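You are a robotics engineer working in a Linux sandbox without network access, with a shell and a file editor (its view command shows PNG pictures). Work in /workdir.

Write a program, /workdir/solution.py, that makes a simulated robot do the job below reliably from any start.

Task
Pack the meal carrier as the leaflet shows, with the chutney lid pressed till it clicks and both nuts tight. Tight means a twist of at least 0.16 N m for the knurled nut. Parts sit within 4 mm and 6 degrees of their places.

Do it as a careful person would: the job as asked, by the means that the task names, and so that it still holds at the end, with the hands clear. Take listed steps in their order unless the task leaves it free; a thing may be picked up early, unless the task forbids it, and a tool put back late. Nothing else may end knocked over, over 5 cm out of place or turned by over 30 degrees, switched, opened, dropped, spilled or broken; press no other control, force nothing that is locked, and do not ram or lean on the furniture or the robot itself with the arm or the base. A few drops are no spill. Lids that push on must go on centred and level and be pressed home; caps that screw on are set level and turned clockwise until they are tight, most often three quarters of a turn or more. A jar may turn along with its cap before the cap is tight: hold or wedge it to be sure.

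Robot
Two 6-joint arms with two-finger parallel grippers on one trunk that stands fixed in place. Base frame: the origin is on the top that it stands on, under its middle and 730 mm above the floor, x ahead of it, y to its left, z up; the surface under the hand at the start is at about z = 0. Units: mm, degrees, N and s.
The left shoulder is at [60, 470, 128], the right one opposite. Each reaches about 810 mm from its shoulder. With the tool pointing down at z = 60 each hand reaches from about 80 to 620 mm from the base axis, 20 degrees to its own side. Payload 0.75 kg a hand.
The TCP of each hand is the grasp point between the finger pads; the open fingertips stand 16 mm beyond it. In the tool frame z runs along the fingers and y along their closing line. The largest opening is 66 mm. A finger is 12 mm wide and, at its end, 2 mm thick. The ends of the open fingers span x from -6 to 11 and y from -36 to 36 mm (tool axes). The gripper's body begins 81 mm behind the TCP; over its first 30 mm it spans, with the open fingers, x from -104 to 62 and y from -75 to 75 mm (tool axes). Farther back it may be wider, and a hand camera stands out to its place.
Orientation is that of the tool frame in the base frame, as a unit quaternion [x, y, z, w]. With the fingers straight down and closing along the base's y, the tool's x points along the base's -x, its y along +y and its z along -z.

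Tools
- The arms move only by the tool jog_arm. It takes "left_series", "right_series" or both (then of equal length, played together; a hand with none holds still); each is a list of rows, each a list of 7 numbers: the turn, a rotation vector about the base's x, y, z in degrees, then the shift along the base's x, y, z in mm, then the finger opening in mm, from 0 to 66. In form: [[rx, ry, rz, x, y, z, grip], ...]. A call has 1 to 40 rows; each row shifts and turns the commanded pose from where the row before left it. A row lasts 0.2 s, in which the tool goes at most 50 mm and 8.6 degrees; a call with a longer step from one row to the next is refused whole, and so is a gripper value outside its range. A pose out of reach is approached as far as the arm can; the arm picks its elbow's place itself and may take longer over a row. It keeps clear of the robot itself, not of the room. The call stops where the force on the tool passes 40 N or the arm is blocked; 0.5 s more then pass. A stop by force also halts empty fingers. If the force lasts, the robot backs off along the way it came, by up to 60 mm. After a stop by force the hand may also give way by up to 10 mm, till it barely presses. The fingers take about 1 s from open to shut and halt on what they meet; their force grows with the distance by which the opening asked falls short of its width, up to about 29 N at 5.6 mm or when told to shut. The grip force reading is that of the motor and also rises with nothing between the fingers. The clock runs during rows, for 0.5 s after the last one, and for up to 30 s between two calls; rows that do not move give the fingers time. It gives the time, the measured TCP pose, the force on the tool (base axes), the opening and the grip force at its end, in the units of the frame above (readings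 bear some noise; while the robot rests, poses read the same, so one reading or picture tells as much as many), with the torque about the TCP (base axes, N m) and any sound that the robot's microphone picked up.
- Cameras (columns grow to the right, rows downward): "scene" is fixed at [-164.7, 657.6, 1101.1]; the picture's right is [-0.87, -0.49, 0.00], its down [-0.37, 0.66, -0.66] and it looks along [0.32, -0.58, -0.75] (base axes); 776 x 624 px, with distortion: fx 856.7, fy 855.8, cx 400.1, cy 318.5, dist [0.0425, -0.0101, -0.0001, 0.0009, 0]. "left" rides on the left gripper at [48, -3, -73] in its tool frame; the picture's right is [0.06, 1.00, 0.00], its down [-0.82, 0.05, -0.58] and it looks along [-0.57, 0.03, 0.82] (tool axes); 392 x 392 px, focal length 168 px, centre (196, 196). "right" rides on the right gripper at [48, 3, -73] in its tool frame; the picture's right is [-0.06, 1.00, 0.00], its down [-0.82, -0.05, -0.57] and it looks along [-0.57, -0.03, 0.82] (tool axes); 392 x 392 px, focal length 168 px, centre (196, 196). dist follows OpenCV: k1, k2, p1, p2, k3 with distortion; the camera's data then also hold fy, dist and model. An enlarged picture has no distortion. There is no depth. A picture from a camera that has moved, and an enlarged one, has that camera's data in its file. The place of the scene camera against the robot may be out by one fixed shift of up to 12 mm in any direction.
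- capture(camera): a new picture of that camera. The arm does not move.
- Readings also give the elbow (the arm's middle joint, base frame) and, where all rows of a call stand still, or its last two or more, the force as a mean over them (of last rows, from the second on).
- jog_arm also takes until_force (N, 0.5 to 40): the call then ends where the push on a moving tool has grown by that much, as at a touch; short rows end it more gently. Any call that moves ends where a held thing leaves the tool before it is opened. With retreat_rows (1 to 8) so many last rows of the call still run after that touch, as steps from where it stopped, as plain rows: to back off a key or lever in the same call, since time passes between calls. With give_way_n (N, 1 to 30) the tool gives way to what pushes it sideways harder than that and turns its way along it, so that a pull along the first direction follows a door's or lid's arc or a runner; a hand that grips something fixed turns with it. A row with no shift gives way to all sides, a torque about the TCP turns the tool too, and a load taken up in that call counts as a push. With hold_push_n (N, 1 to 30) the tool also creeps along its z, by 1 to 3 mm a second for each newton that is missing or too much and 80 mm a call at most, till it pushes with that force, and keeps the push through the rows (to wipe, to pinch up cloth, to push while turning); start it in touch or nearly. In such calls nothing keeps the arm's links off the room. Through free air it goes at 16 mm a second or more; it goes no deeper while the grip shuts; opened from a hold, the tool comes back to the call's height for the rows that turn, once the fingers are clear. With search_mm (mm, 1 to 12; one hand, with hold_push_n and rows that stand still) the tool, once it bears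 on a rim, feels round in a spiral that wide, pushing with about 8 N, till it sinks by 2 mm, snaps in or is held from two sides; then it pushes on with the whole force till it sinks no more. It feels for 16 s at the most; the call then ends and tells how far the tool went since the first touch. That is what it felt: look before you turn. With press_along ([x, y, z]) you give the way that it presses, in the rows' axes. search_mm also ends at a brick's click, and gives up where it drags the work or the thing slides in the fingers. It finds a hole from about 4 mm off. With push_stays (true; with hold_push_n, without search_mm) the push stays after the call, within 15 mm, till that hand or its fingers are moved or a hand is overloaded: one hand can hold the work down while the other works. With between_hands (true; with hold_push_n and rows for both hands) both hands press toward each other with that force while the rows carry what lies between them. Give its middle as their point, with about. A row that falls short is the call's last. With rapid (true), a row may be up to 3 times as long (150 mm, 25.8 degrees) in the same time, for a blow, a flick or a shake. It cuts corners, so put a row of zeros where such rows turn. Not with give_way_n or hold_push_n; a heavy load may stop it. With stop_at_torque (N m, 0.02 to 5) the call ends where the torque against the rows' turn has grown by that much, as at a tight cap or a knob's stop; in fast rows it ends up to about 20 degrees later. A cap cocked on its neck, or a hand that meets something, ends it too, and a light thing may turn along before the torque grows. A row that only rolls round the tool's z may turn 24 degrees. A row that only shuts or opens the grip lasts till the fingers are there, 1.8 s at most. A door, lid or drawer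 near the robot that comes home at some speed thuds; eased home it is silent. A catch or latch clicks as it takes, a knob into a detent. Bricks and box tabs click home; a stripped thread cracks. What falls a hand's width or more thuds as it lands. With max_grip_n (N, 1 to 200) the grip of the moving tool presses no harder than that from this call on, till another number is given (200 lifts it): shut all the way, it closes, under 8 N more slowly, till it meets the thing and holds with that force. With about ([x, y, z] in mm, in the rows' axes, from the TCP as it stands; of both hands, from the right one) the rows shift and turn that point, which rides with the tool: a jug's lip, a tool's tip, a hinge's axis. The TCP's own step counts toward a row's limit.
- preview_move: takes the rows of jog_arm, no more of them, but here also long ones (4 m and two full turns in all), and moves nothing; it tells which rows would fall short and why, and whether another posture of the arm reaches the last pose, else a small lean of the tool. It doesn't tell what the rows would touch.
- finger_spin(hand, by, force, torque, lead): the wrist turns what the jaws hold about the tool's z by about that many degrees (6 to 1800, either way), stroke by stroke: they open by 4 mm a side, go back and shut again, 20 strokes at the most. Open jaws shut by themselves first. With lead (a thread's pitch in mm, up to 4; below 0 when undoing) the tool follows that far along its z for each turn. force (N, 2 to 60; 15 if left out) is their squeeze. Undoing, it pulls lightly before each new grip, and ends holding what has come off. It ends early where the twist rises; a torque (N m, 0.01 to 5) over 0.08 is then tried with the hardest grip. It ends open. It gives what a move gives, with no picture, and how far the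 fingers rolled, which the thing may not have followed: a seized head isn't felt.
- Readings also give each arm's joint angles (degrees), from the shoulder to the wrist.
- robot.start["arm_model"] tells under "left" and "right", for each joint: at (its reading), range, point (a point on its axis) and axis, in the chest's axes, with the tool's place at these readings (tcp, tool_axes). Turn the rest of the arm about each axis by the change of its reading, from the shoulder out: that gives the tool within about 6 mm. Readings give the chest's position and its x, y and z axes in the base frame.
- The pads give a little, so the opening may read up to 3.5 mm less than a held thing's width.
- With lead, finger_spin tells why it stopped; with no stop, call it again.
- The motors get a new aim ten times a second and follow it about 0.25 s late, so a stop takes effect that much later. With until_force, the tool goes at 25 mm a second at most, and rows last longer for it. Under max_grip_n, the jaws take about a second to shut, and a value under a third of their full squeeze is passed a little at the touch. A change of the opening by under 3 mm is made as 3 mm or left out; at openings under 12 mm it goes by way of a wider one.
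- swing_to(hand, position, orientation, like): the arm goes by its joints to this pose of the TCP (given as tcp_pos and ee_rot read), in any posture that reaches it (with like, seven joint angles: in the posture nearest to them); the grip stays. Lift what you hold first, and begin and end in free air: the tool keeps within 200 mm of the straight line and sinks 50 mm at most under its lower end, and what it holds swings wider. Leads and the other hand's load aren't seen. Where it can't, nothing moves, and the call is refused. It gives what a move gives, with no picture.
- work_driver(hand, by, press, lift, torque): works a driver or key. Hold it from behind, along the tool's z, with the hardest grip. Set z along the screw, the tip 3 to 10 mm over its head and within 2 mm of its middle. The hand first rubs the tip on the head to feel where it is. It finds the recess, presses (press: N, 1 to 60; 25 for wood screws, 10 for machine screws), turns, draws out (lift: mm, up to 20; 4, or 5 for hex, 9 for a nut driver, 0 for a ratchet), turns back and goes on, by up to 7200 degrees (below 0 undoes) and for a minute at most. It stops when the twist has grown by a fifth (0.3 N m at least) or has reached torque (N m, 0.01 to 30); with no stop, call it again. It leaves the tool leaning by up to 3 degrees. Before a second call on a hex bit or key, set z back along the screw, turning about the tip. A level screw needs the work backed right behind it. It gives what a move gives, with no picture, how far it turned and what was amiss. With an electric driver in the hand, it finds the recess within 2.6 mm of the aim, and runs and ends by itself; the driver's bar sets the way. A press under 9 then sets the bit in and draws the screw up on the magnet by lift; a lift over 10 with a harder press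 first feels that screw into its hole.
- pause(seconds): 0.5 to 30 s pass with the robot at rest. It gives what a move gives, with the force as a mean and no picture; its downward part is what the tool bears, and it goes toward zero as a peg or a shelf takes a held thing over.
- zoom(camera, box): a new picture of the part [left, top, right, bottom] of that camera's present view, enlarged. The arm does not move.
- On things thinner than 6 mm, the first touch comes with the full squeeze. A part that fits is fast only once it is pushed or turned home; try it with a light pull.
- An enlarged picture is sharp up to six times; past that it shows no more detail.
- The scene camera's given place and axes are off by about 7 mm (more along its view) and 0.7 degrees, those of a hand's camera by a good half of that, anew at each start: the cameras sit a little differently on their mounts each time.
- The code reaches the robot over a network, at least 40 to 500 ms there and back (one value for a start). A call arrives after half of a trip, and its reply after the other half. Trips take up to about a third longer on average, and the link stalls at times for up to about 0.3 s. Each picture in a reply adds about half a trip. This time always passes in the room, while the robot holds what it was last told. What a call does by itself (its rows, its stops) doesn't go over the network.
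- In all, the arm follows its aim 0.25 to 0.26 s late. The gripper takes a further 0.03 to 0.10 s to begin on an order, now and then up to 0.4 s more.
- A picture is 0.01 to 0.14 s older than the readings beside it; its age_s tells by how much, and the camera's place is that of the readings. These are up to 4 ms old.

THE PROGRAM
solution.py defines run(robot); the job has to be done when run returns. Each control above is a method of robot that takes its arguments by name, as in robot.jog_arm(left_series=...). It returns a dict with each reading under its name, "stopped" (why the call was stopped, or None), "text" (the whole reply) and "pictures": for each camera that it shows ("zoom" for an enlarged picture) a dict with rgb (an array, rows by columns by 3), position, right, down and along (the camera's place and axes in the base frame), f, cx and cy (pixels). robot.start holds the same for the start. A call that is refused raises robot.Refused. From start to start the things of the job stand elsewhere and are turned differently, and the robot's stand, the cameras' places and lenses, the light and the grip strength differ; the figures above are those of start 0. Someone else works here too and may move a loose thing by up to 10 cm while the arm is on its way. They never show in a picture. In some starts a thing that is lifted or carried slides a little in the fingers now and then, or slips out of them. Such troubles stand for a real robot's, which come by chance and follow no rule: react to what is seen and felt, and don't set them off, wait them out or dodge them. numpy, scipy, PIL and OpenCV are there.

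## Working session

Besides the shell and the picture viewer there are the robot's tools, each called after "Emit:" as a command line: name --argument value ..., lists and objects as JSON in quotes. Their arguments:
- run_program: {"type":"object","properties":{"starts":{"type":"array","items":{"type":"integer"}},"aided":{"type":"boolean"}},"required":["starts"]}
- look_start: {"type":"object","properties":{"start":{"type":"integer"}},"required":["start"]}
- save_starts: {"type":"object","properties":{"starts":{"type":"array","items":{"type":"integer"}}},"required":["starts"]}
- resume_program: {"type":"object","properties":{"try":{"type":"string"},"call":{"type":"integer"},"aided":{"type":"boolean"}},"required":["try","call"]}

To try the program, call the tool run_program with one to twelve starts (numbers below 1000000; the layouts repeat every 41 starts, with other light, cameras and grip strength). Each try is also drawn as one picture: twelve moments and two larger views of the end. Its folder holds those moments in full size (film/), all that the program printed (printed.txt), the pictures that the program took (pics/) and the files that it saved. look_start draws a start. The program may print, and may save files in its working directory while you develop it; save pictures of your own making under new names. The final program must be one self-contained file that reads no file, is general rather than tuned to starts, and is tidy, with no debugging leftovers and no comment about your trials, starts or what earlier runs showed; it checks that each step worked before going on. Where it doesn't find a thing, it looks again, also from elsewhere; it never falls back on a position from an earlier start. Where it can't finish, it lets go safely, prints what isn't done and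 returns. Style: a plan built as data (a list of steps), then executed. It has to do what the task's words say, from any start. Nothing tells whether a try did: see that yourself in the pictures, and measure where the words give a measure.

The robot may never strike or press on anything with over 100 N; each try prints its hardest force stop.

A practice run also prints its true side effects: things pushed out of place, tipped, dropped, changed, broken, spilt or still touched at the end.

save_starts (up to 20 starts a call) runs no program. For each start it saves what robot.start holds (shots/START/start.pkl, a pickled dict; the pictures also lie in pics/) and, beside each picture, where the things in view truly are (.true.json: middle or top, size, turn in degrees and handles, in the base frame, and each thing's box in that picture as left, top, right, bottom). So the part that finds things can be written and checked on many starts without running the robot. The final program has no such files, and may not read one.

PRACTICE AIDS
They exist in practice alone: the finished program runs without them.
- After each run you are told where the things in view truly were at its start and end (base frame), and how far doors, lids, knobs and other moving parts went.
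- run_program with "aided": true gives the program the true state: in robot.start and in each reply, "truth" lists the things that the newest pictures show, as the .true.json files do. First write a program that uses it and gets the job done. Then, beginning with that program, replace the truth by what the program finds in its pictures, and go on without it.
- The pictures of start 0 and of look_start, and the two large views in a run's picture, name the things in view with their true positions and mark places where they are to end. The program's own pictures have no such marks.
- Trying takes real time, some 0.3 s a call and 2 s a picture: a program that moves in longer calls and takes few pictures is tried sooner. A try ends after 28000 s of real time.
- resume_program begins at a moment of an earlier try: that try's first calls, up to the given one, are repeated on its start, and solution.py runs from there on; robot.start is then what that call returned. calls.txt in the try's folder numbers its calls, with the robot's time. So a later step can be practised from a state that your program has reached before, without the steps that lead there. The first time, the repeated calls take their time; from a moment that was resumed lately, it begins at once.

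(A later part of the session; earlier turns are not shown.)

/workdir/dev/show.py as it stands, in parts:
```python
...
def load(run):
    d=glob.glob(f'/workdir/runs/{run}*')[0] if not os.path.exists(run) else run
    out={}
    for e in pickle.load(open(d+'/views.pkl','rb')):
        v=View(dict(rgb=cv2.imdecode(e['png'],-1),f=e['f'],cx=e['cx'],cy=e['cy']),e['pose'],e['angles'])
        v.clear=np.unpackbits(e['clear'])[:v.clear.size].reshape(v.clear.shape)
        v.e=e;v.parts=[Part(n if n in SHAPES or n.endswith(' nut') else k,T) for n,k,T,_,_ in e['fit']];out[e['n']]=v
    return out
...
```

```bash
cd /workdir && cat src/60_job.py dev/aid.py dev/exp.py dev/hooks.py dev/resume.py dev/show.py dev/lib.py
```

```text
# ---------------------------------------------------------------- the job

def outline(parts):
    return np.vstack([part.outline() for part in parts])


def raised(T, height):
    """The pose lifted to at least this height."""
    return shift(z=max(0, height - T[2, 3])) @ T


def gripper_points(gap):
    """Points on the lower faces of the gripper, in the tool's frame."""
    fingers = [(x, side * (gap / 2 + y), z) for side in (1, -1)
               for z, front, back, thick in ((16, -2, 9, 2), (0, -7, 12, 8), (-15, -13, 15, 14), (-30, -18, 18, 20))
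               for x in (front, back) for y in (0, thick)]
    rail = [(x, y, -62) for x in (-20, 20) for y in range(-75, 76, 15)]
    camera = [(x, y, -59) for x in (34, 62) for y in (-15, 15)]
    return np.array(fingers + rail + camera + [(x, y, -81) for x in range(-104, 63, 15) for y in (-35, 0, 35)])


class Packer:
    def __init__(self, robot):
        self.robot = robot
        self.arms = {side: Arm(robot, side) for side in ("left", "right")}
        self.loose = {"left": {}, "right": {}}  # parts by name, in the base frame as each arm sees it
        self.packed = {}  # parts by name, in the carrier's frame
        self.held = None

    def other(self, arm):
        return self.arms["left" if arm.side == "right" else "right"]

    # -- seeing

    def survey(self, arm, step):
        """Finds the parts on the arm's side, and calibrates the arm on them."""
        views, parts = [], self.loose[arm.side]
        for post in SURVEY[arm.side]:
            arm.go(post)
            views.append(arm.look())
            if parts:
                fitted(views[-1:], [*parts.values()], [Freedom(views[-1:], arm.pose[:3, 3], 2.5, 5)])
            for name in ON_TRAYS[arm.side]:
                if name not in parts and name not in ("spoon", "frame"):
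                    part = Part(name)
                    if detect(views[-1], part, [*parts.values()]):
                        parts[name] = part
            if parts:
                Fit(views, [*parts.values()], [*[Freedom([view], view.eye, 3, 6) for view in views],
                                               *[sliding([part], 5, 3) for part in parts.values()]]).refine()
                arm.calibrate(views, [*parts.values()])
        for name in ON_TRAYS[arm.side]:
            if name not in parts:
                part = Part(name)
                if any(detect(view, part, [*parts.values()]) for view in views[::-1]):
                    parts[name] = part
                else:
                    raise Trouble(f"the {name} was not found")

    def neighbours(self, arm, part):
        """The other parts, in the base frame as this arm sees it."""
        return [each for each in self.loose[arm.side].values() if each is not part] + \
               [Part(each.name, arm.carrier @ each.pose) for each in self.packed.values() if each is not part]

    def locate(self, arm, part):
        """Corrects a loose part's pose from a close look; tells whether it is there."""
        before, group = part.pose, [part]
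        if part.kind == "spoon":
            group.append(Part("spoon stand", part.pose))
        view = arm.look(part.outline())
        freedoms = [Freedom(group, part.pose[:3, 3], (0.3, 0.3, 4), (4, 4, 1.5))]
        if part.kind == "spoon":
            freedoms.append(Freedom([part], apply(part.pose, 15 * Z), (1, 1, 0)))
        if fitted([view], group, freedoms, self.neighbours(arm, part)).quality() < 0.42:
            part.pose = before
            return False
        if tilt_of(part.pose) < 1 and part.kind != "spoon":
            part.pose = upright(part.pose[:3, 3], yaw_of(part.pose))
        return True

    def seek(self, arm, part):
        """Looks for a part that is no longer where it was, from there and from elsewhere."""
        for post in [arm.eased(raised(arm.pose, CLEAR)), *SURVEY[arm.side]]:
            self.travel(arm, post)
            if detect(arm.look(), part, self.neighbours(arm, part)):
                return
        raise Trouble(f"the {part.name} was not found")

    def watch(self, arm, part):
        """Measures with both hands' cameras where the carrier stands, and where the part is on it."""
        stack, both = [each for each in self.packed.values() if each is not part], (self.other(arm), arm)
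        for each in both:
            each.carrier = upright(each.carrier[:3, 3], yaw_of(each.carrier))
        if self.held:
            part.pose = inv(arm.carrier) @ arm.pose @ arm.hold
        views = [each.look(apply(each.carrier, outline([*stack, part])), 12) for each in both]
        for each, view in zip(both, views):
            view.pose = inv(each.carrier) @ view.pose
        tool = inv(arm.carrier) @ arm.pose
        Fingers(arm.width, tool).mask(views[0])
        if self.held:
            part.pose = tool @ arm.hold
        fit = measure(*views, stack, part, apply(tool, 12 * Z) if self.held else None)
        for each, view in zip(both, views):
            each.carrier = each.pose @ each.mount @ inv(view.pose)
        if self.held:
            arm.hold = inv(arm.pose) @ arm.carrier @ part.pose
        return fit

    # -- moving about

    def post(self, arm):
        """Where an idle hand watches the carrier from."""
        x, y = (225, -40) if arm.carrier is None else arm.carrier[:2, 3]
        return arm.eased(hand((x, y + 160 * arm.sign, 270), -90 * arm.sign, 40))

    def travel(self, arm, goal):
        """Takes the empty hand to goal, over the top of everything."""
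        if norm(difference(goal, arm.pose)[3:5]) < 25:
            return arm.go(goal)
        arm.go(*[arm.eased(raised(end, CLEAR)) for end in (arm.pose, goal) if end[2, 3] < CLEAR - 10], goal)

    def withdraw(self, arm):
        """Draws the open hand straight up off the carrier and takes it to its post."""
        arm.go(shift(z=25) @ arm.pose, pace=10)
        arm.opening = OPEN
        self.travel(arm, self.post(arm))

    def choose_grip(self, arm, part, seats):
        """The grip with the most room, for the joints and round the gripper, both here and at one of the seats."""
        way = HANDLING[part.kind]
        obstacles = outline([*self.neighbours(arm, part), Part("nut", shift(z=-100))])

        def crowding(goal):
            gaps = apply(goal, gripper_points(way.gap))[:, None] - obstacles
            gaps[..., 2] = np.maximum(gaps[..., 2], 0)
            return max(0, 1 - norm(gaps, axis=2).min() / 15)

        def effort(*goals):
            strain = max(arm.strain(goal) for goal in goals)
            return strain + 10 * max(0, strain - 1)

        def cost(grip, degrees):
            goal = part.pose @ turn(Z, degrees) @ grip
            return effort(goal, shift(z=60) @ goal) + crowding(goal) + at_seat[id(grip)]

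        at_seat = {id(grip): min(effort(seat @ grip) for seat in seats) for grip in way.grips}
        grip, degrees = min(((grip, degrees) for grip in way.grips for degrees in way.turns), key=lambda c: cost(*c))
        part.pose = part.pose @ turn(Z, degrees)
        return grip

    # -- handling

    def holds(self, arm, part):
        return abs(arm.width - HANDLING[part.kind].width) < (1.6 if "tin" in part.kind else 2.5)

    def approach(self, arm, part, seats):
        """Brings the open fingers round the part, looking on the way; tells whether it stayed in its place."""
        grip = self.choose_grip(arm, part, seats)
        arm.opening = OPEN
        self.travel(arm, arm.eased(raised(shift(z=60) @ part.pose @ grip, 200 if part.kind == "frame" else 150)))
        if not self.locate(arm, part):
            return False
        arm.opening = HANDLING[part.kind].gap
        for rise, leeway in ((35, 8), (0, 4)):
            goal = shift(z=rise) @ part.pose @ grip
            arm.go(goal, pace=20 if rise else 10, within=2 if rise else 1)
            if not self.locate(arm, part) or norm(difference(shift(z=rise) @ part.pose @ grip, goal)[3:]) > leeway:
                arm.go(shift(z=45 - rise) @ arm.pose, pace=10)
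                return False
        if norm(difference(part.pose @ grip, arm.pose)[3:]) > 1.5:
            arm.go(part.pose @ grip, pace=10, within=1)
        return True

    def fetch(self, arm, part, seats):
        """Picks the part up, holding it so that it can go to one of the seats (base frame)."""
        way = HANDLING[part.kind]
        for _ in range(5):
            if self.approach(arm, part, seats):
                hold = inv(arm.pose) @ part.pose
                arm.grip(0, way.force)
                if self.holds(arm, part):
                    self.held, arm.hold = part, hold
                    return
                arm.grip(way.gap)
                arm.go(shift(z=45) @ arm.pose, pace=10)
            self.seek(arm, part)
        raise Trouble(f"the {part.name} could not be picked up")

    def release(self, arm, part):
        self.held, arm.hold = None, None
        arm.grip(HANDLING[part.kind].width + 9)

    def set_out(self, arm, step):
        """Stands the frame between the trays, where both hands reach all of it."""
        frame = self.loose[arm.side][step.part]
        self.travel(self.other(arm), self.post(self.other(arm)))
        low = 105 + max(part.pose[1, 3] for part in self.loose["right"].values() if part is not frame)
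        high = min(part.pose[1, 3] for part in self.loose["left"].values()) - 138
        place = upright((225, np.clip(-40, low, high) if low < high else (low + high) / 2, 0), 180)
        self.fetch(arm, frame, [place])
        ends = [shift(z=25) @ end for end in (frame.pose, place)]
        arm.go(*[blend(*ends, share) @ inv(arm.hold) for share in (0, 0.5, 1)], pace=20)
        arm.go(shift(z=8) @ place @ inv(arm.hold), pace=10, within=2)
        arm.move(shift(z=-3) @ place @ inv(arm.hold), pace=5)
        frame.pose = arm.pose @ arm.hold
        frame.pose = upright((*frame.pose[:2, 3], 0), yaw_of(frame.pose))
        self.release(arm, frame)
        arm.go(shift(z=70) @ arm.pose, pace=15)
        self.withdraw(arm)
        for each in self.arms.values():
            seen = Part("frame", frame.pose)
            fit = fitted([each.look(seen.outline(), 30)], [seen], [Freedom([seen], frame.pose[:3, 3], (0, 0, 2), (7, 7, 2))])
            each.carrier = seen.pose
        del self.loose[arm.side][frame.name]
        frame.pose, self.packed[frame.name] = np.eye(4), frame

    def line_up(self, arm, step):
        """Fetches the part and brings it just over its entry; gives the tool's goal for any height of the part."""
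        seats = [upright(step.seat, degrees) for degrees in step.turns]
        over = max(step.entry + 15, ROD_TOP + 12 if step.part != "spoon" else 0)
        high = [arm.carrier @ raised(seat, over) for seat in seats]
        part = self.held or self.loose[arm.side][step.part]
        if not self.held:
            self.fetch(arm, part, high)
        seat = min(seats, key=lambda seat: arm.strain(arm.carrier @ raised(seat, over) @ inv(arm.hold)))

        def goal(height):
            return arm.carrier @ shift(z=height - seat[2, 3]) @ seat @ inv(arm.hold)

        arm.go(shift(z=30) @ arm.pose, pace=10)
        arm.go(raised(arm.pose, goal(over)[2, 3]), goal(over), pace=25)
        self.watch(arm, part)
        arm.go(goal(step.entry + 14), pace=15)
        for _ in range(4):
            arm.go(goal(step.entry + 6), pace=8, within=0.7 * step.play)
            self.watch(arm, part)
            if self.offset(part, seat) < step.play:
                return part, seat, goal
        raise Trouble(f"the {part.name} could not be lined up")

    def offset(self, part, seat):
        """How far the part's holes, or its foot, lie to the side of their places."""
        guides = [(*rod, EAR * ("tin" in part.kind)) for rod in RODS] if part.kind in THREADED else [(0, 0, 0)]
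        return norm((apply(part.pose, guides) - apply(seat, guides))[:, :2], axis=1).max()

    def put_on(self, arm, step):
        part, seat, goal = self.line_up(arm, step)
        floor = seat[2, 3]
        inside = max(step.entry - 12, floor + 4)
        for height in (step.entry + 1, inside):
            arm.move(goal(height), pace=5)
        self.watch(arm, part)
        if inside > floor + 10:
            for height in np.linspace(inside, floor + 6, int((inside - floor) / 25) + 2)[1:]:
                arm.move(goal(height), pace=8)
            self.watch(arm, part)
            arm.go(goal(floor + 4), pace=5, within=1)
        arm.move(goal(floor - 3), pace=4)
        self.watch(arm, part)
        self.release(arm, part)
        part.pose = shift(z=floor - part.pose[2, 3]) @ part.pose
        self.withdraw(arm)
        self.watch(arm, part)
        del self.loose[arm.side][part.name]
        self.packed[part.name] = part

    def press(self, arm, step):
        raise Trouble("todo")

    def screw_on(self, arm, step):
        raise Trouble("todo")


THREADED = ("rice tin", "lentil tin", "date tin", "carrier lid", "handle")


def run(robot):
    packer = Packer(robot)
    for step in PLAN:
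        getattr(packer, step.action.replace(" ", "_"))(packer.arms[step.side], step)

def detect(view,part,others):
    c=[t for t in true_parts(view.truth) if t.kind==part.kind and not any(o.kind==t.kind and norm(o.pose[:2,3]-t.pose[:2,3])<25 for o in others)]
    if not c: return False
    part.pose=(c[0] if part.pose is None else min(c,key=lambda t:norm(t.pose[:3,3]-part.pose[:3,3]))).pose
    if part.kind!='spoon':
        q=fitted([view],[part],[sliding([part],4,9)],others).quality()
    else:
        d=[o for o in others if o.kind=='date tin'];t=[o for o in true_parts(view.truth) if o.kind=='date tin'];q=1
        if d and t: part.pose=shift(*(d[0].pose[:2,3]-t[0].pose[:2,3]))@part.pose
    log('detect',part.name,round(q,2),p6(part.pose));return q>0.3

def press(self, arm, step):
    part=self.packed[step.part]
    arm.opening=0
    goal=lambda rise: arm.carrier@shift(*part.pose[:3,3])@hand((0,0,14.5+16+rise),0)@shift(x=-3.5)
    self.travel(arm,goal(20));self.watch(arm,part)
    arm.go(goal(3),pace=8,within=1)
    for n in (8,14,20,26,30):
        arm.jog([np.zeros(6)]*10,hold_push_n=n)
        if 'click' in arm.reply['text']: break
    arm.slack=np.zeros(6)
    arm.go(goal(20),pace=10);self.watch(arm,part)
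    self.withdraw(arm);self.watch(arm,part)
def screw_on(self,arm,step):
    part, seat, goal = self.line_up(arm, step)
    for height in (step.entry + 1, step.entry-6):
        arm.move(goal(height), pace=5)
    self.watch(arm,part)
    arm.move(goal(step.entry-14), pace=5)
    self.watch(arm,part)
    self.held=arm.hold=None
    for i in range(6):
        z=arm.pose[2,3]
        arm.take(self.robot.finger_spin(hand=arm.side,by=360 if i==0 else 900,force=20,torque=0.22,lead=1.0))
        arm.opening=arm.width;arm.slack=np.zeros(6)
        part.pose=shift(z=arm.pose[2,3]-z)@part.pose
        self.watch(arm,part)
        if 'twist' in arm.reply['text'] or 'torque' in (arm.reply['stopped'] or ''): break
    self.withdraw(arm);self.watch(arm,part)
    del self.loose[arm.side][part.name];self.packed[part.name]=part
Packer.press=press;Packer.screw_on=screw_on

# ======== development hooks (not part of the final program)
import pickle, time, traceback, base64
np.set_printoptions(precision=1,suppress=True,linewidth=220)
_LOG=open('log.txt','w');_REC=[];_SPY=[None]
KIND={'meal carrier frame':'frame','rice meal tin':'rice tin','lentil meal tin':'lentil tin','date meal tin':'date tin','meal carrier lid':'carrier lid','carrying handle':'handle','chutney pot':'chutney pot','chutney lid':'chutney lid','knurled nut':'nut','carrier spoon':'spoon'}
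def log(*a): print(*a,file=_LOG,flush=True)
def d6(d): return 'rot %s mm %s'%(np.degrees(d[:3]).round(1),d[3:].round(1))
def p6(T): return '%s tilt %s yaw %.1f'%(T[:3,3].round(1),np.degrees(T[:2,2]).round(1),yaw_of(T))
class Spy:
    def __init__(s,r,n=0): s._r=r;s.start=r.start;s.Refused=r.Refused;s.n=n;s.pics=0;s.truth=r.start.get('truth')
    def __getattr__(s,name):
        f=getattr(s._r,name)
        def call(**k):
            try: r=f(**k)
            except s.Refused as e: log(' REFUSED',name,e);raise
            s.n+=1
            if r.get('truth') is not None and r.get('pictures'): s.truth=r['truth']
            extra=[l for l in r['text'].split('\n') if l and not l.startswith(('left_','right_','chest','clock','left joints allow','right joints allow'))]
            if name in('zoom','capture'):
                s.pics+=1;log(' #%d %s'%(s.n,name),*k.values())
            else:
                h='left' if 'left_series' in k or k.get('hand')=='left' else 'right'
                o={a:b for a,b in k.items() if 'series' not in a}
                if h+'_tcp_pos' in r: log(' #%d t=%.0f %s %s'%(s.n,r['clock'],name[:3],h[0]),len(k.get(h+'_series',[])),o or '',r[h+'_tcp_pos'],'F',r[h+'_force'],'w',r[h+'_gripper_width'],r[h+'_grasp_force'],'STOP '+r['stopped'] if r['stopped'] else '',extra or '',r[h+'_ft_torque'] if o else '')
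            return r
        return call
def _wrap(cls,name):
    def deco(fn):
        old=getattr(cls,name);setattr(cls,name,lambda self,*a,**k: fn(old,self,*a,**k))
    return deco
@_wrap(Arm,'look')
def _(old,self,*a,**k):
    v=old(self,*a,**k);v.n=self.robot.n;v.side=self.side;v.truth=self.robot.truth;v.tool=self.pose;v.width=self.width;v.first=v.pose
    _REC.append(v);return v
_FITS=[]
@_wrap(Fit,'refine')
def _(old,self,*a,**k):
    old(self,*a,**k);return self
@_wrap(Fit,'place')
def _(old,self,*a,**k):
    old(self,*a,**k)
    for v in self.views: v.fit=[(p.name,p.kind,p.pose,0,0) for p in self.screens if isinstance(p,Part)];v.fitpose=v.pose
_fitted=fitted
def fitted(*a,**k):
    f=_fitted(*a,**k);_FITS.append(f);return f
def _q(f): return ' '.join('%s:%s=%.2f/%d'%(k[0].side[0],k[1].name.replace(' ','')[:9],q,f.count[k]) for k,q in f.support.items())
@_wrap(Packer,'locate')
def _(old,self,arm,part,*a):
    b=part.pose;r=old(self,arm,part,*a);log('locate',part.name,r,_q(_FITS[-1]),d6(difference(part.pose,b)),'at',p6(part.pose));return r
@_wrap(Packer,'watch')
def _(old,self,arm,part,*a,**k):
    c={s:x.carrier for s,x in self.arms.items()};h=arm.hold;f=old(self,arm,part,*a,**k)
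    log('watch',part.name,p6(part.pose),'|',_q(f) if f is not None else '')
    log('     ',*['%s %s'%(s[0],d6(difference(x.carrier@shift(z=100),c[s]@shift(z=100)))) for s,x in self.arms.items()],'slip '+d6(difference(arm.pose@arm.hold,arm.pose@h)) if h is not None and arm.hold is not None else '')
    T={t.kind:t for t in true_parts(self.robot.truth)}
    if 'frame' in T:
        for t in true_parts(self.robot.truth):
            if t.kind==part.kind and norm(t.pose[:2,3]-T['frame'].pose[:2,3])<120: log('      truth',(inv(T['frame'].pose)@t.pose)[:3,3].round(1),'tilt',t.tilt,'yaw',wrap(yaw_of(t.pose)-yaw_of(T['frame'].pose)))
    return f
def dump():
    out=[dict(n=v.n,side=v.side,png=cv2.imencode('.png',v.rgb)[1],f=v.focal,cx=v.centre[0],cy=v.centre[1],pose=getattr(v,'fitpose',v.pose),last=v.pose,first=v.first,angles=v.angles,truth=v.truth,tool=v.tool,width=v.width,clear=np.packbits(v.clear),fit=getattr(v,'fit',[])) for v in _REC]
    pickle.dump(out,open('views.pkl','wb'))
def true_parts(truth):
    out=[]
    for t in truth or []:
        if t['name'] not in KIND: continue
        T=upright([*t['centre'][:2],t['foot_top_z'][0]],t['yaw'])
        if 'frame' in t['name']: T=T@shift(y=13.6)
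        out.append(Part(KIND[t['name']],T));out[-1].tilt=t.get('tilt')
    return out
_STATES={}
def _save(pk,i):
    P=lambda d:{n:dict(p.__dict__,shapes=None) for n,p in d.items()}
    st=dict(i=i,n=pk.robot.n,arms={s:{k:v for k,v in a.__dict__.items() if k not in('robot','reply')} for s,a in pk.arms.items()},loose={s:P(d) for s,d in pk.loose.items()},packed=P(pk.packed),held=pk.held and pk.held.name,
        rest={k:v for k,v in pk.__dict__.items() if k not in('robot','arms','loose','packed','held')})
    _STATES[i]=st;pickle.dump(_STATES,open('states.pkl','wb'))
def _restore(st,robot):
    def P(d):
        out={}
        for n,e in d.items(): out[n]=Part(n);out[n].__dict__.update({k:v for k,v in e.items() if k!='shapes'})
        return out
    pk=Packer.__new__(Packer);pk.robot=robot;pk.arms={};pk.__dict__.update(st['rest'])
    for s,d in st['arms'].items(): a=pk.arms[s]=Arm.__new__(Arm);a.__dict__.update(d);a.robot=robot
    pk.loose={s:P(d) for s,d in st['loose'].items()};pk.packed=P(st['packed']);pk.held=None
    for d in pk.loose.values(): pk.held=d.get(st['held'],pk.held)
    return pk
_PLAN=list(PLAN)
for _name in {s.action.replace(' ','_') for s in PLAN}:
    @_wrap(Packer,_name)
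    def _(old,self,arm,step,*a,**k):
        i=_PLAN.index(step)
        if i not in _STATES: _save(self,i)
        log('=== STEP',i,step.action,step.part,'from call',self.robot.n,'cpu %.0f'%time.process_time())
        try: return old(self,arm,step,*a,**k)
        except Exception as e: log('TROUBLE',repr(e));raise
_run=run
def run(robot):
    global Packer
    st=pickle.loads(base64.b64decode(RESUME)) if 'RESUME' in globals() else None
    spy=_SPY[0]=Spy(robot,st['n'] if st else 0);t=time.process_time()
    if st:
        pk=_restore(st,spy);Packer.__new__=lambda cls,*a:pk;Packer.__init__=lambda *a:None;PLAN[:]=_PLAN[st['i']:]
    if 'UNTIL' in globals(): PLAN[:]=[s for s in PLAN if _PLAN.index(s)<=UNTIL]
    try: _run(spy)
    except Exception: log(traceback.format_exc());print(traceback.format_exc()[-500:])
    finally: dump();print('calls',spy.n,'pics',spy.pics,'cpu %.0f'%(time.process_time()-t))
# resume.py RUN STEP [UNTIL] -> /tmp/resume.py
import sys,glob,pickle,base64
d=glob.glob(f'/workdir/runs/{sys.argv[1]}*')[0];st=pickle.load(open(d+'/states.pkl','rb'))[int(sys.argv[2])]
open('/tmp/resume.py','w').write('\nRESUME=%r\n'%base64.b64encode(pickle.dumps(st)).decode()+('UNTIL=%s\n'%sys.argv[3] if len(sys.argv)>3 else ''));print(d,'call',st['n'])
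import sys;sys.path.insert(0,'/workdir/dev')
from lib import *
def load(run):
    d=glob.glob(f'/workdir/runs/{run}*')[0] if not os.path.exists(run) else run
    out={}
    for e in pickle.load(open(d+'/views.pkl','rb')):
        v=View(dict(rgb=cv2.imdecode(e['png'],-1),f=e['f'],cx=e['cx'],cy=e['cy']),e['pose'],e['angles'])
        v.clear=np.unpackbits(e['clear'])[:v.clear.size].reshape(v.clear.shape)
        v.e=e;v.parts=[Part(n if n in SHAPES or n.endswith(' nut') else k,T) for n,k,T,_,_ in e['fit']];out[e['n']]=v
    return out
if __name__=='__main__':
    V=load(sys.argv[1]);cols=int(sys.argv[2]);scale=float(sys.argv[3]);ims=[]
    for a in sys.argv[4:]:
        raw=a.endswith('r');v=V[int(a.rstrip('r'))]
        im=overlay(v,[] if raw else v.parts,scale);cv2.putText(im,a+v.e['side'][0],(4,16),0,.55,(255,0,255),2);ims.append(im)
    montage(ims,'/tmp/m.png',cols)
import glob,sys,pickle,os
_root='/workdir'
sys.path.insert(0,_root)
for _f in sorted(glob.glob(_root+'/src/*.py')): exec(compile(open(_f).read(),_f,'exec'))
from montage import montage
np.set_printoptions(precision=2,suppress=True,linewidth=200)
KIND={'meal carrier frame':'frame','rice meal tin':'rice tin','lentil meal tin':'lentil tin','date meal tin':'date tin','meal carrier lid':'carrier lid','carrying handle':'handle','chutney pot':'chutney pot','chutney lid':'chutney lid','knurled nut':'nut','carrier spoon':'spoon'}
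def true_parts(truth):
    out=[]
    for t in truth:
        if t['name'] not in KIND: continue
        T=upright([*t['centre'][:2],t['foot_top_z'][0]],t['yaw'])
        if 'frame' in t['name']: T=T@shift(y=13.6)
        out.append(Part(KIND[t['name']],place=T))
    return out
def overlay(view,parts,scale=1.5,screens=(),col=(0,255,0)):
    im=cv2.resize(view.rgb,None,fx=scale,fy=scale,interpolation=cv2.INTER_CUBIC)
    f=Fit([view],parts,[Freedom([view],view.eye,1,1)],screens)
    for _,_,px,_,_ in f.samples(4):
        for u in px: cv2.circle(im,(int((u[0]*scale-.5)*16),int((u[1]*scale-.5)*16)),9,col,-1,cv2.LINE_AA,4)
    return im
def tool_read(r,h): return pose(Rotation.from_quat(r[h+'_ee_rot']).as_matrix(),r[h+'_tcp_pos'])
def plot(Y,title='',w=450,h=300):
    Y=np.array(Y,float).reshape(len(Y),-1);im=np.full((h,w,3),255,np.uint8);lo,hi=Y.min(),Y.max();hi+=1e-9
    fy=lambda y:int(h-12-(y-lo)/(hi-lo)*(h-36));st=10**np.floor(np.log10((hi-lo)/2));st*=2 if (hi-lo)/st>10 else 1
    for g in np.arange(np.ceil(lo/st),hi/st)*st: cv2.line(im,(0,fy(g)),(w,fy(g)),(215,215,215));cv2.putText(im,'%.3g'%g,(0,fy(g)),0,.35,(0,0,0))
    for y,c in zip(Y.T,[(0,0,220),(230,120,0),(0,160,0),(220,0,0),(150,0,200),(100,100,100)]):
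        P=np.array([(int(30+i*(w-40)/max(1,len(y)-1)),fy(v)) for i,v in enumerate(y)]);cv2.polylines(im,[P],False,c,1,cv2.LINE_AA)
        for p in P: cv2.circle(im,tuple(map(int,p)),2,c,-1)
    cv2.putText(im,title,(30,14),0,.45,(0,0,0));return im
```

```bash
cd /workdir && ls runs && cat runs/013_start1/log.txt | cut -c1-260 | tail -90
```

```text
002_start0
003_start0
004_start0
005_start13
005_start14
005_start18
006_start1
006_start2
007_start0
008_start0
008_start3
009_start3
010_start5
010_start6
011_start7
011_start8
012_start0
012_start1
013_start1
 #307 zoom right [134, 41, 266, 173]
watch carrier lid [  0.    1.2 130.9] tilt [-0.   0.2] yaw 0.0 | l:frame=0.69/503 l:ricetin=0.61/228 l:lentiltin=0.59/254 l:datetin=0.39/297 l:carrierli=0.72/417 r:frame=0.92/463 r:ricetin=0.75/264 r:lentiltin=0.87/312 r:datetin=0.44/229 r:carrierli=0.87/498
      l rot [-0.7  0.1 -0.2] mm [ 0.1  0.6 -0.1] r rot [ 0.3 -0.4  1.4] mm [-1.2  4.  -5.4] 
      truth [ -0.3   1.4 131. ] tilt 0 yaw -180.0
=== STEP 10 put on handle from call 307 cpu 36
 #308 t=525 jog r 19  [463.8, -371.5, 143.0] F [0.1, 0.5, -0.4] w 66.0 0.1   
 #309 zoom right [95, 7, 288, 200]
locate handle True r:handle=0.91/339 rot [0.  0.  0.2] mm [-0.4  0.1  1. ] at [ 472.6 -369.8    5. ] tilt [0. 0.] yaw 85.0
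 #310 t=528 jog r 7  [464.1, -371.1, 81.8] F [1.6, 0.7, -0.4] w 40.0 0.1   
 #311 t=529 jog r 3  [465.8, -372.6, 84.8] F [1.4, 0.5, 0.2] w 40.0 0.0   
 #312 zoom right [68, 0, 324, 256]
locate handle True r:handle=0.90/347 rot [ 0.  0. -0.] mm [ 0.6 -0.5  0.4] at [ 473.2 -370.3    5.5] tilt [0. 0.] yaw 85.0
 #313 t=531 jog r 8  [465.4, -372.3, 48.5] F [1.8, 0.6, -1.2] w 40.0 0.0   
 #314 t=532 jog r 3  [466.9, -372.4, 50.7] F [4.1, 0.7, 0.7] w 40.0 0.1   
 #315 t=534 jog r 3  [464.7, -373.1, 50.1] F [-0.4, -0.4, -0.9] w 40.0 0.1   
 #316 zoom right [46, 0, 338, 292]
locate handle True r:handle=0.88/368 rot [ 0.   0.  -0.1] mm [ 0.1 -0.4  0.2] at [ 473.3 -370.7    5.7] tilt [0. 0.] yaw 84.9
 #317 t=535 jog r 2 {'max_grip_n': 200} [464.9, -372.8, 49.6] F [3.5, 0.9, 0.9] w 12.9 21.5   [-0.04, 0.17, 0.0]
 #318 t=537 jog r 7  [463.5, -372.9, 78.5] F [0.5, 1.2, -1.9] w 12.9 22.5   
 #319 t=545 jog r 37  [227.8, -48.8, 226.3] F [-0.2, 1.5, -1.4] w 12.9 22.0   
 #320 zoom left [102, 15, 288, 201]
 #321 zoom right [70, 0, 326, 256]
watch handle [ -0.4  -2.  180.8] tilt [-0.9  0.1] yaw 0.8 | l:frame=0.70/412 l:ricetin=0.69/191 l:lentiltin=0.58/208 l:datetin=0.41/243 l:carrierli=0.79/348 l:handle=0.82/326 r:frame=0.81/27 r:datetin=0.37/51 r:carrierli=0.96/181 r:handle=0.95/299
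      l rot [-0.1 -0.1  0. ] mm [-0.1 -0.1 -0.1] r rot [-0.1  0.2 -0.6] mm [ 2.3 -1.9 -0. ] slip rot [ 0.6  0.2 -0. ] mm [ 0.  -0.5  0.7]
      truth [ -1.2  -1.6 179. ] tilt 1 yaw -179.0
 #322 t=549 jog r 3  [229.1, -48.7, 224.3] F [1.7, 3.8, 0.2] w 12.9 22.2   
 #323 t=550 jog r 4  [228.2, -51.5, 214.4] F [0.4, -1.6, -1.9] w 12.9 22.2   
 #324 t=552 jog r 3  [228.0, -51.6, 216.6] F [-1.6, -3.0, -3.7] w 12.9 21.3   
 #325 t=553 jog r 3  [228.0, -51.5, 216.7] F [0.6, 1.1, -0.9] w 12.9 21.9   
 #326 t=554 jog r 3  [228.0, -51.8, 217.2] F [-1.4, -3.3, -3.3] w 12.9 22.0   
 #327 t=555 jog r 3  [227.9, -51.1, 217.6] F [1.2, 2.4, -0.2] w 12.9 21.9   
 #328 t=556 jog r 3  [227.8, -51.0, 217.7] F [-0.4, -0.4, -2.0] w 12.9 21.7   
 #329 t=558 jog r 3  [227.7, -51.2, 217.7] F [2.7, 3.8, 0.5] w 12.9 22.2   
 #330 zoom left [103, 15, 284, 196]
 #331 zoom right [70, 0, 327, 257]
watch handle [ -1.2   0.3 172.4] tilt [0.  0.1] yaw 0.2 | l:frame=0.73/413 l:ricetin=0.70/197 l:lentiltin=0.60/219 l:datetin=0.40/248 l:carrierli=0.79/352 l:handle=0.84/339 r:frame=0.89/16 r:datetin=0.34/52 r:carrierli=0.93/183 r:handle=0.94/297
      l rot [-0.  -0.   0.1] mm [-0.1  0.   0. ] r rot [-0.   0.  -0.3] mm [0. 0. 0.] slip rot [ 0. -0. -0.] mm [ 0.  0. -0.]
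      truth [ -1.2   0.4 172. ] tilt 0 yaw -180.0
 #332 t=561 jog r 3  [226.7, -50.2, 219.3] F [-1.0, -2.9, -2.0] w 12.9 22.0   
 #333 t=562 jog r 3  [227.9, -52.1, 219.6] F [-2.1, -3.4, -1.6] w 12.9 22.4   
 #334 zoom left [102, 15, 285, 198]
 #335 zoom right [68, 0, 325, 257]
watch handle [ -1.5   1.7 174.2] tilt [-0.1 -0.1] yaw -0.3 | l:frame=0.72/426 l:ricetin=0.73/194 l:lentiltin=0.58/216 l:datetin=0.39/245 l:carrierli=0.73/348 l:handle=0.79/336 r:frame=0.64/13 r:datetin=0.32/51 r:carrierli=0.94/183 r:handle=0.94/297
      l rot [ 0.1  0.  -0. ] mm [ 0. -0.  0.] r rot [-0.1 -0.1  0.2] mm [-0.1 -0.   0.1] slip rot [-0.  0.  0.] mm [-0. -0. -0.]
      truth [ -1.3   1.4 174. ] tilt 0 yaw 179.0
 #336 t=567 jog r 3  [226.2, -49.5, 219.4] F [-2.4, -5.4, -4.8] w 12.9 22.1   
 #337 t=568 jog r 3  [226.8, -50.3, 219.0] F [-0.4, 0.8, -0.9] w 12.9 22.2   
 #338 t=570 jog r 3  [227.6, -51.2, 218.6] F [-1.4, -2.8, -3.2] w 12.9 22.1   
 #339 t=571 jog r 3  [227.7, -50.7, 218.7] F [-1.6, -3.8, -4.1] w 12.9 21.8   
 #340 t=572 jog r 3  [227.6, -50.5, 218.9] F [0.4, 2.0, 0.0] w 12.9 21.9   
 #341 t=573 jog r 3  [227.9, -50.6, 217.7] F [-0.7, -1.9, -2.1] w 12.9 21.5   
 #342 t=574 jog r 3  [227.6, -50.9, 217.7] F [0.3, 2.1, 0.4] w 12.9 21.6   
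 #343 zoom left [103, 15, 284, 196]
 #344 zoom right [70, 0, 327, 257]
watch handle [ -1.1   0.3 172.4] tilt [-0.  -0.1] yaw -0.1 | l:frame=0.74/413 l:ricetin=0.70/197 l:lentiltin=0.60/219 l:datetin=0.39/249 l:carrierli=0.71/350 l:handle=0.81/339 r:frame=0.86/18 r:datetin=0.28/51 r:carrierli=0.93/182 r:handle=0.94/297
      l rot [ 0.  -0.   0.1] mm [-0. -0. -0.] r rot [0.1 0.  0. ] mm [ 0.  -0.2  0.1] slip rot [ 0.  0. -0.] mm [ 0.  0. -0.]
      truth [ -1.2   0.4 172. ] tilt 0 yaw -180.0
 #345 t=580 jog r 3  [227.4, -49.4, 220.6] F [-0.2, 0.4, 0.2] w 12.9 22.4   
 #346 t=581 jog r 3  [227.0, -50.3, 219.5] F [0.5, 1.7, 0.6] w 12.9 21.9   
 #347 t=582 jog r 3  [227.0, -51.7, 214.9] F [0.2, 0.4, -1.2] w 12.9 22.4   
 #348 t=583 jog r 3  [227.1, -52.1, 215.8] F [0.2, 1.7, -0.2] w 12.9 22.4   
 #349 t=584 jog r 3  [228.4, -51.5, 215.9] F [0.2, 1.2, -0.5] w 12.9 22.2   
 #350 t=585 jog r 3  [227.2, -52.6, 216.2] F [-1.9, -2.3, -2.4] w 12.9 22.1   
 #351 t=587 jog r 3  [227.9, -52.5, 216.5] F [-0.9, -4.8, -3.3] w 12.9 21.9   
 #352 zoom left [104, 15, 285, 196]
 #353 zoom right [68, 0, 325, 257]
watch handle [ -1.5   2.1 171.2] tilt [ 0.1 -0.5] yaw 0.1 | l:frame=0.74/413 l:ricetin=0.70/197 l:lentiltin=0.59/219 l:datetin=0.40/247 l:carrierli=0.78/352 l:handle=0.84/339 r:frame=0.75/13 r:datetin=0.28/52 r:carrierli=0.92/182 r:handle=0.94/297
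      l rot [-0.1 -0.  -0. ] mm [0.  0.2 0. ] r rot [-0.1  0.1 -0.2] mm [-0.   0.1 -0.2] slip rot [-0.  0.  0.] mm [-0. -0.  0.]
      truth [ -1.3   2.4 171. ] tilt 0 yaw -180.0
TROUBLE Trouble('the handle could not be lined up')
Traceback (most recent call last):
  File "solution.py", line 1170, in run
    try: _run(spy)
         ~~~~^^^^^
  File "solution.py", line 1021, in run
    getattr(packer, step.action.replace(" ", "_"))(packer.arms[step.side], step)
    ~~~~~~~~~~~~~~~~~~~~~~~~~~~~~~~~~~~~~~~~~~~~~~^^^^^^^^^^^^^^^^^^^^^^^^^^^^^^
  File "solution.py", line 1095, in <lambda>
    old=getattr(cls,name);setattr(cls,name,lambda self,*a,**k: fn(old,self,*a,**k))
                                                               ~~^^^^^^^^^^^^^^^^^
  File "solution.py", line 1160, in _
    try: return old(self,arm,step,*a,**k)
                ~~~^^^^^^^^^^^^^^^^^^^^^^
  File "solution.py", line 988, in put_on
    part, seat, goal = self.line_up(arm, step)
                       ~~~~~~~~~~~~^^^^^^^^^^^
  File "solution.py", line 980, in line_up
    raise Trouble(f"the {part.name} could not be lined up")
<run_path>.Trouble: the handle could not be lined up
```

View /workdir/start0/pics/000_scene.png

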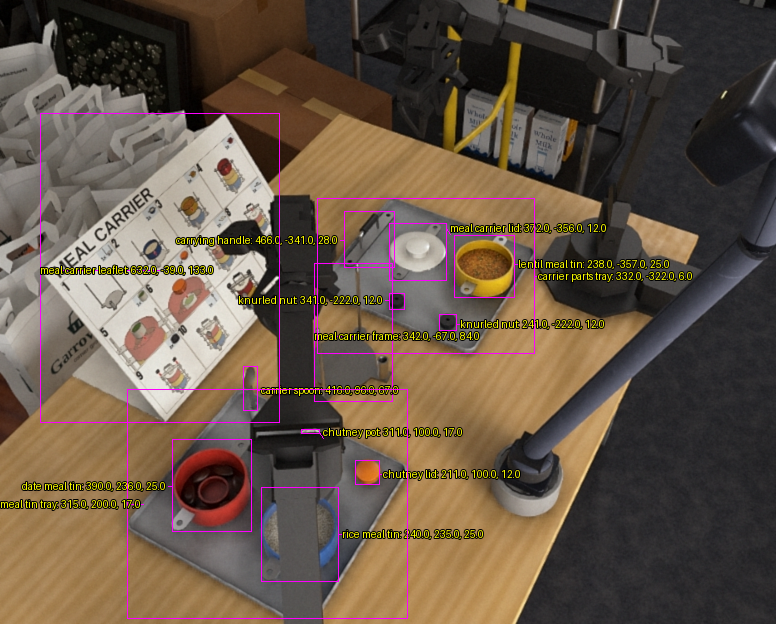

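```bash
cd /workdir && grep -n "STEP 7" -A48 runs/012_start1/log.txt | grep -v "zoom\|      l rot" | cut -c1-200 | tail -22; grep -n "STEP 8" -A40 runs/012_start1/log.txt | grep -v "zoom\|      l rot" | cut -c1-200 | head -24; cat runs/013_start1/printed.txt | head -30; ls runs/013_start1
```

```text
331-watch chutney lid [ -0.4   2.3 173.2] tilt [0.7 2.6] yaw 90.0 | r:frame=0.89/442 r:ricetin=0.78/240 r:lentiltin=0.78/281 r:datetin=0.87/599 r:chutneypo=0.99/124 r:chutneyli=0.79/72 l:frame=0.42/19
333-      truth [  0.    5.4 173. ] tilt 3 yaw 152.0
334- #222 t=369 jog l 7  [220.1, -42.2, 153.9] F [1.8, -3.5, 1.0] w 34.7 13.2   
335- #223 t=370 jog l 3  [219.6, -40.9, 148.0] F [-0.1, -0.1, -1.8] w 34.7 14.1   
336- #224 t=372 jog l 3  [219.9, -40.7, 150.1] F [-1.0, 1.2, -1.2] w 34.7 13.8   
337- #225 t=373 jog l 3  [220.1, -41.7, 150.5] F [0.5, 1.6, -0.3] w 34.7 12.6   
339- #227 capture left
340-watch chutney lid [  0.7  -0.5 123.4] tilt [-0.   1.3] yaw 90.2 | r:frame=0.88/479 r:ricetin=0.76/261 r:lentiltin=0.76/300 r:datetin=0.84/625 r:chutneypo=0.95/89 r:chutneyli=0.89/76 l:frame=0.56/1
342-      truth [  1.    1.4 124. ] tilt 1 yaw 152.0
343- #228 t=376 jog l 4  [221.5, -42.4, 144.2] F [1.5, -3.8, 0.2] w 34.7 13.4   
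344- #229 t=377 jog l 3  [220.6, -41.6, 141.6] F [-0.8, 1.0, -1.3] w 34.7 13.6   
346- #231 capture left
347-watch chutney lid [  0.    0.2 115. ] tilt [0.3 0.1] yaw 90.1 | r:frame=0.87/479 r:ricetin=0.75/261 r:lentiltin=0.76/300 r:datetin=0.84/619 r:chutneypo=0.64/49 r:chutneyli=0.96/69 l:frame=0.66/133
349-      truth [  0.    1.4 115. ] tilt 1 yaw 152.0
350- #232 t=381 jog l 4  [221.2, -42.3, 141.2] F [1.0, -1.6, 7.0] w 34.7 13.6   
352- #234 capture left
353-watch chutney lid [ -0.3   1.3 115. ] tilt [-0.2  0.2] yaw 90.2 | r:frame=0.90/479 r:ricetin=0.74/259 r:lentiltin=0.76/300 r:datetin=0.83/621 r:chutneypo=0.70/48 r:chutneyli=0.90/73 l:frame=0.56/1
355-      truth [  0.    2.4 115. ] tilt 1 yaw 152.0
356- #235 t=384 jog l 2 {'max_grip_n': 200} [221.2, -42.2, 140.9] F [0.9, -1.2, 1.2] w 44.7 0.0  ['heard: snap'] [0.0, 0.04, 0.0]
357- #236 t=385 jog l 6  [222.9, -43.0, 162.9] F [0.3, -1.0, -0.7] w 44.7 0.0   
358- #237 t=389 jog l 13  [221.9, 115.0, 273.8] F [1.1, -1.1, 0.1] w 65.6 0.1   
361-watch chutney lid [ -0.1   0.9 115.2] tilt [-0.5  0.4] yaw 90.2 | r:frame=0.92/479 r:ricetin=0.75/259 r:lentiltin=0.77/300 r:datetin=0.84/656 r:chutneypo=0.68/52 r:chutneyli=0.88/104 l:frame=0.63/
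364:=== STEP 8 press chutney lid from call 239 cpu 61
365-TROUBLE Trouble('todo')
366-Traceback (most recent call last):
367-  File "solution.py", line 1137, in run
368-    try: _run(spy)
369-         ~~~~^^^^^
370-  File "solution.py", line 1021, in run
371-    getattr(packer, step.action.replace(" ", "_"))(packer.arms[step.side], step)
372-    ~~~~~~~~~~~~~~~~~~~~~~~~~~~~~~~~~~~~~~~~~~~~~~^^^^^^^^^^^^^^^^^^^^^^^^^^^^^^
373-  File "solution.py", line 1062, in <lambda>
374-    old=getattr(cls,name);setattr(cls,name,lambda self,*a,**k: fn(old,self,*a,**k))
375-                                                               ~~^^^^^^^^^^^^^^^^^
376-  File "solution.py", line 1127, in _
377-    try: return old(self,arm,step,*a,**k)
378-                ~~~^^^^^^^^^^^^^^^^^^^^^^
379-  File "solution.py", line 1009, in press
380-    raise Trouble("todo")
381-<run_path>.Trouble: todo
382-
))
                                                               ~~^^^^^^^^^^^^^^^^^
  File "solution.py", line 1160, in _
    try: return old(self,arm,step,*a,**k)
                ~~~^^^^^^^^^^^^^^^^^^^^^^
  File "solution.py", line 988, in put_on
    part, seat, goal = self.line_up(arm, step)
                       ~~~~~~~~~~~~^^^^^^^^^^^
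  File "solution.py", line 980, in line_up
    raise Trouble(f"the {part.name} could not be lined up")
<run_path>.Trouble: the handle could not be lined up

calls 353 pics 34 cpu 53
calls.txt
film
film.png
log.txt
pics
printed.txt
solution.py
states.pkl
views.pkl
```

```bash
cd /workdir && python - <<'E'
import cv2,numpy as np,json,glob
ims=[]
for s in range(0,20):
    f=glob.glob(f'shots/{s}/pics/*scene.png')[0];im=cv2.imread(f)
    t=json.load(open(f.replace('.png','.true.json')))
    t=t['things'] if isinstance(t,dict) and 'things' in t else t
    b=[x for x in t if 'leaflet' in x['name']][0]['box']
    b=[int(max(0,v)) for v in b]
    ims.append(cv2.resize(im[b[1]:b[3],b[0]:b[2]],(240,300)))
cv2.imwrite('/tmp/m.png',np.vstack([np.hstack(ims[i:i+5]) for i in range(0,20,5)]))
E
```

```text
Traceback (most recent call last):
  File "<stdin>", line 7, in <module>
IndexError: list index out of range
```

```bash
cd /workdir && python - <<'E'
import cv2,numpy as np,json,glob
ims=[]
for s in range(0,20):
    f=glob.glob(f'shots/{s}/pics/*scene.png')[0];im=cv2.imread(f)
    ims.append(cv2.resize(im[90:450,10:330],(300,338)))
cv2.imwrite('/tmp/m.png',np.vstack([np.hstack(ims[i:i+5]) for i in range(0,20,5)]))
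E
```

```text
(no output)
```

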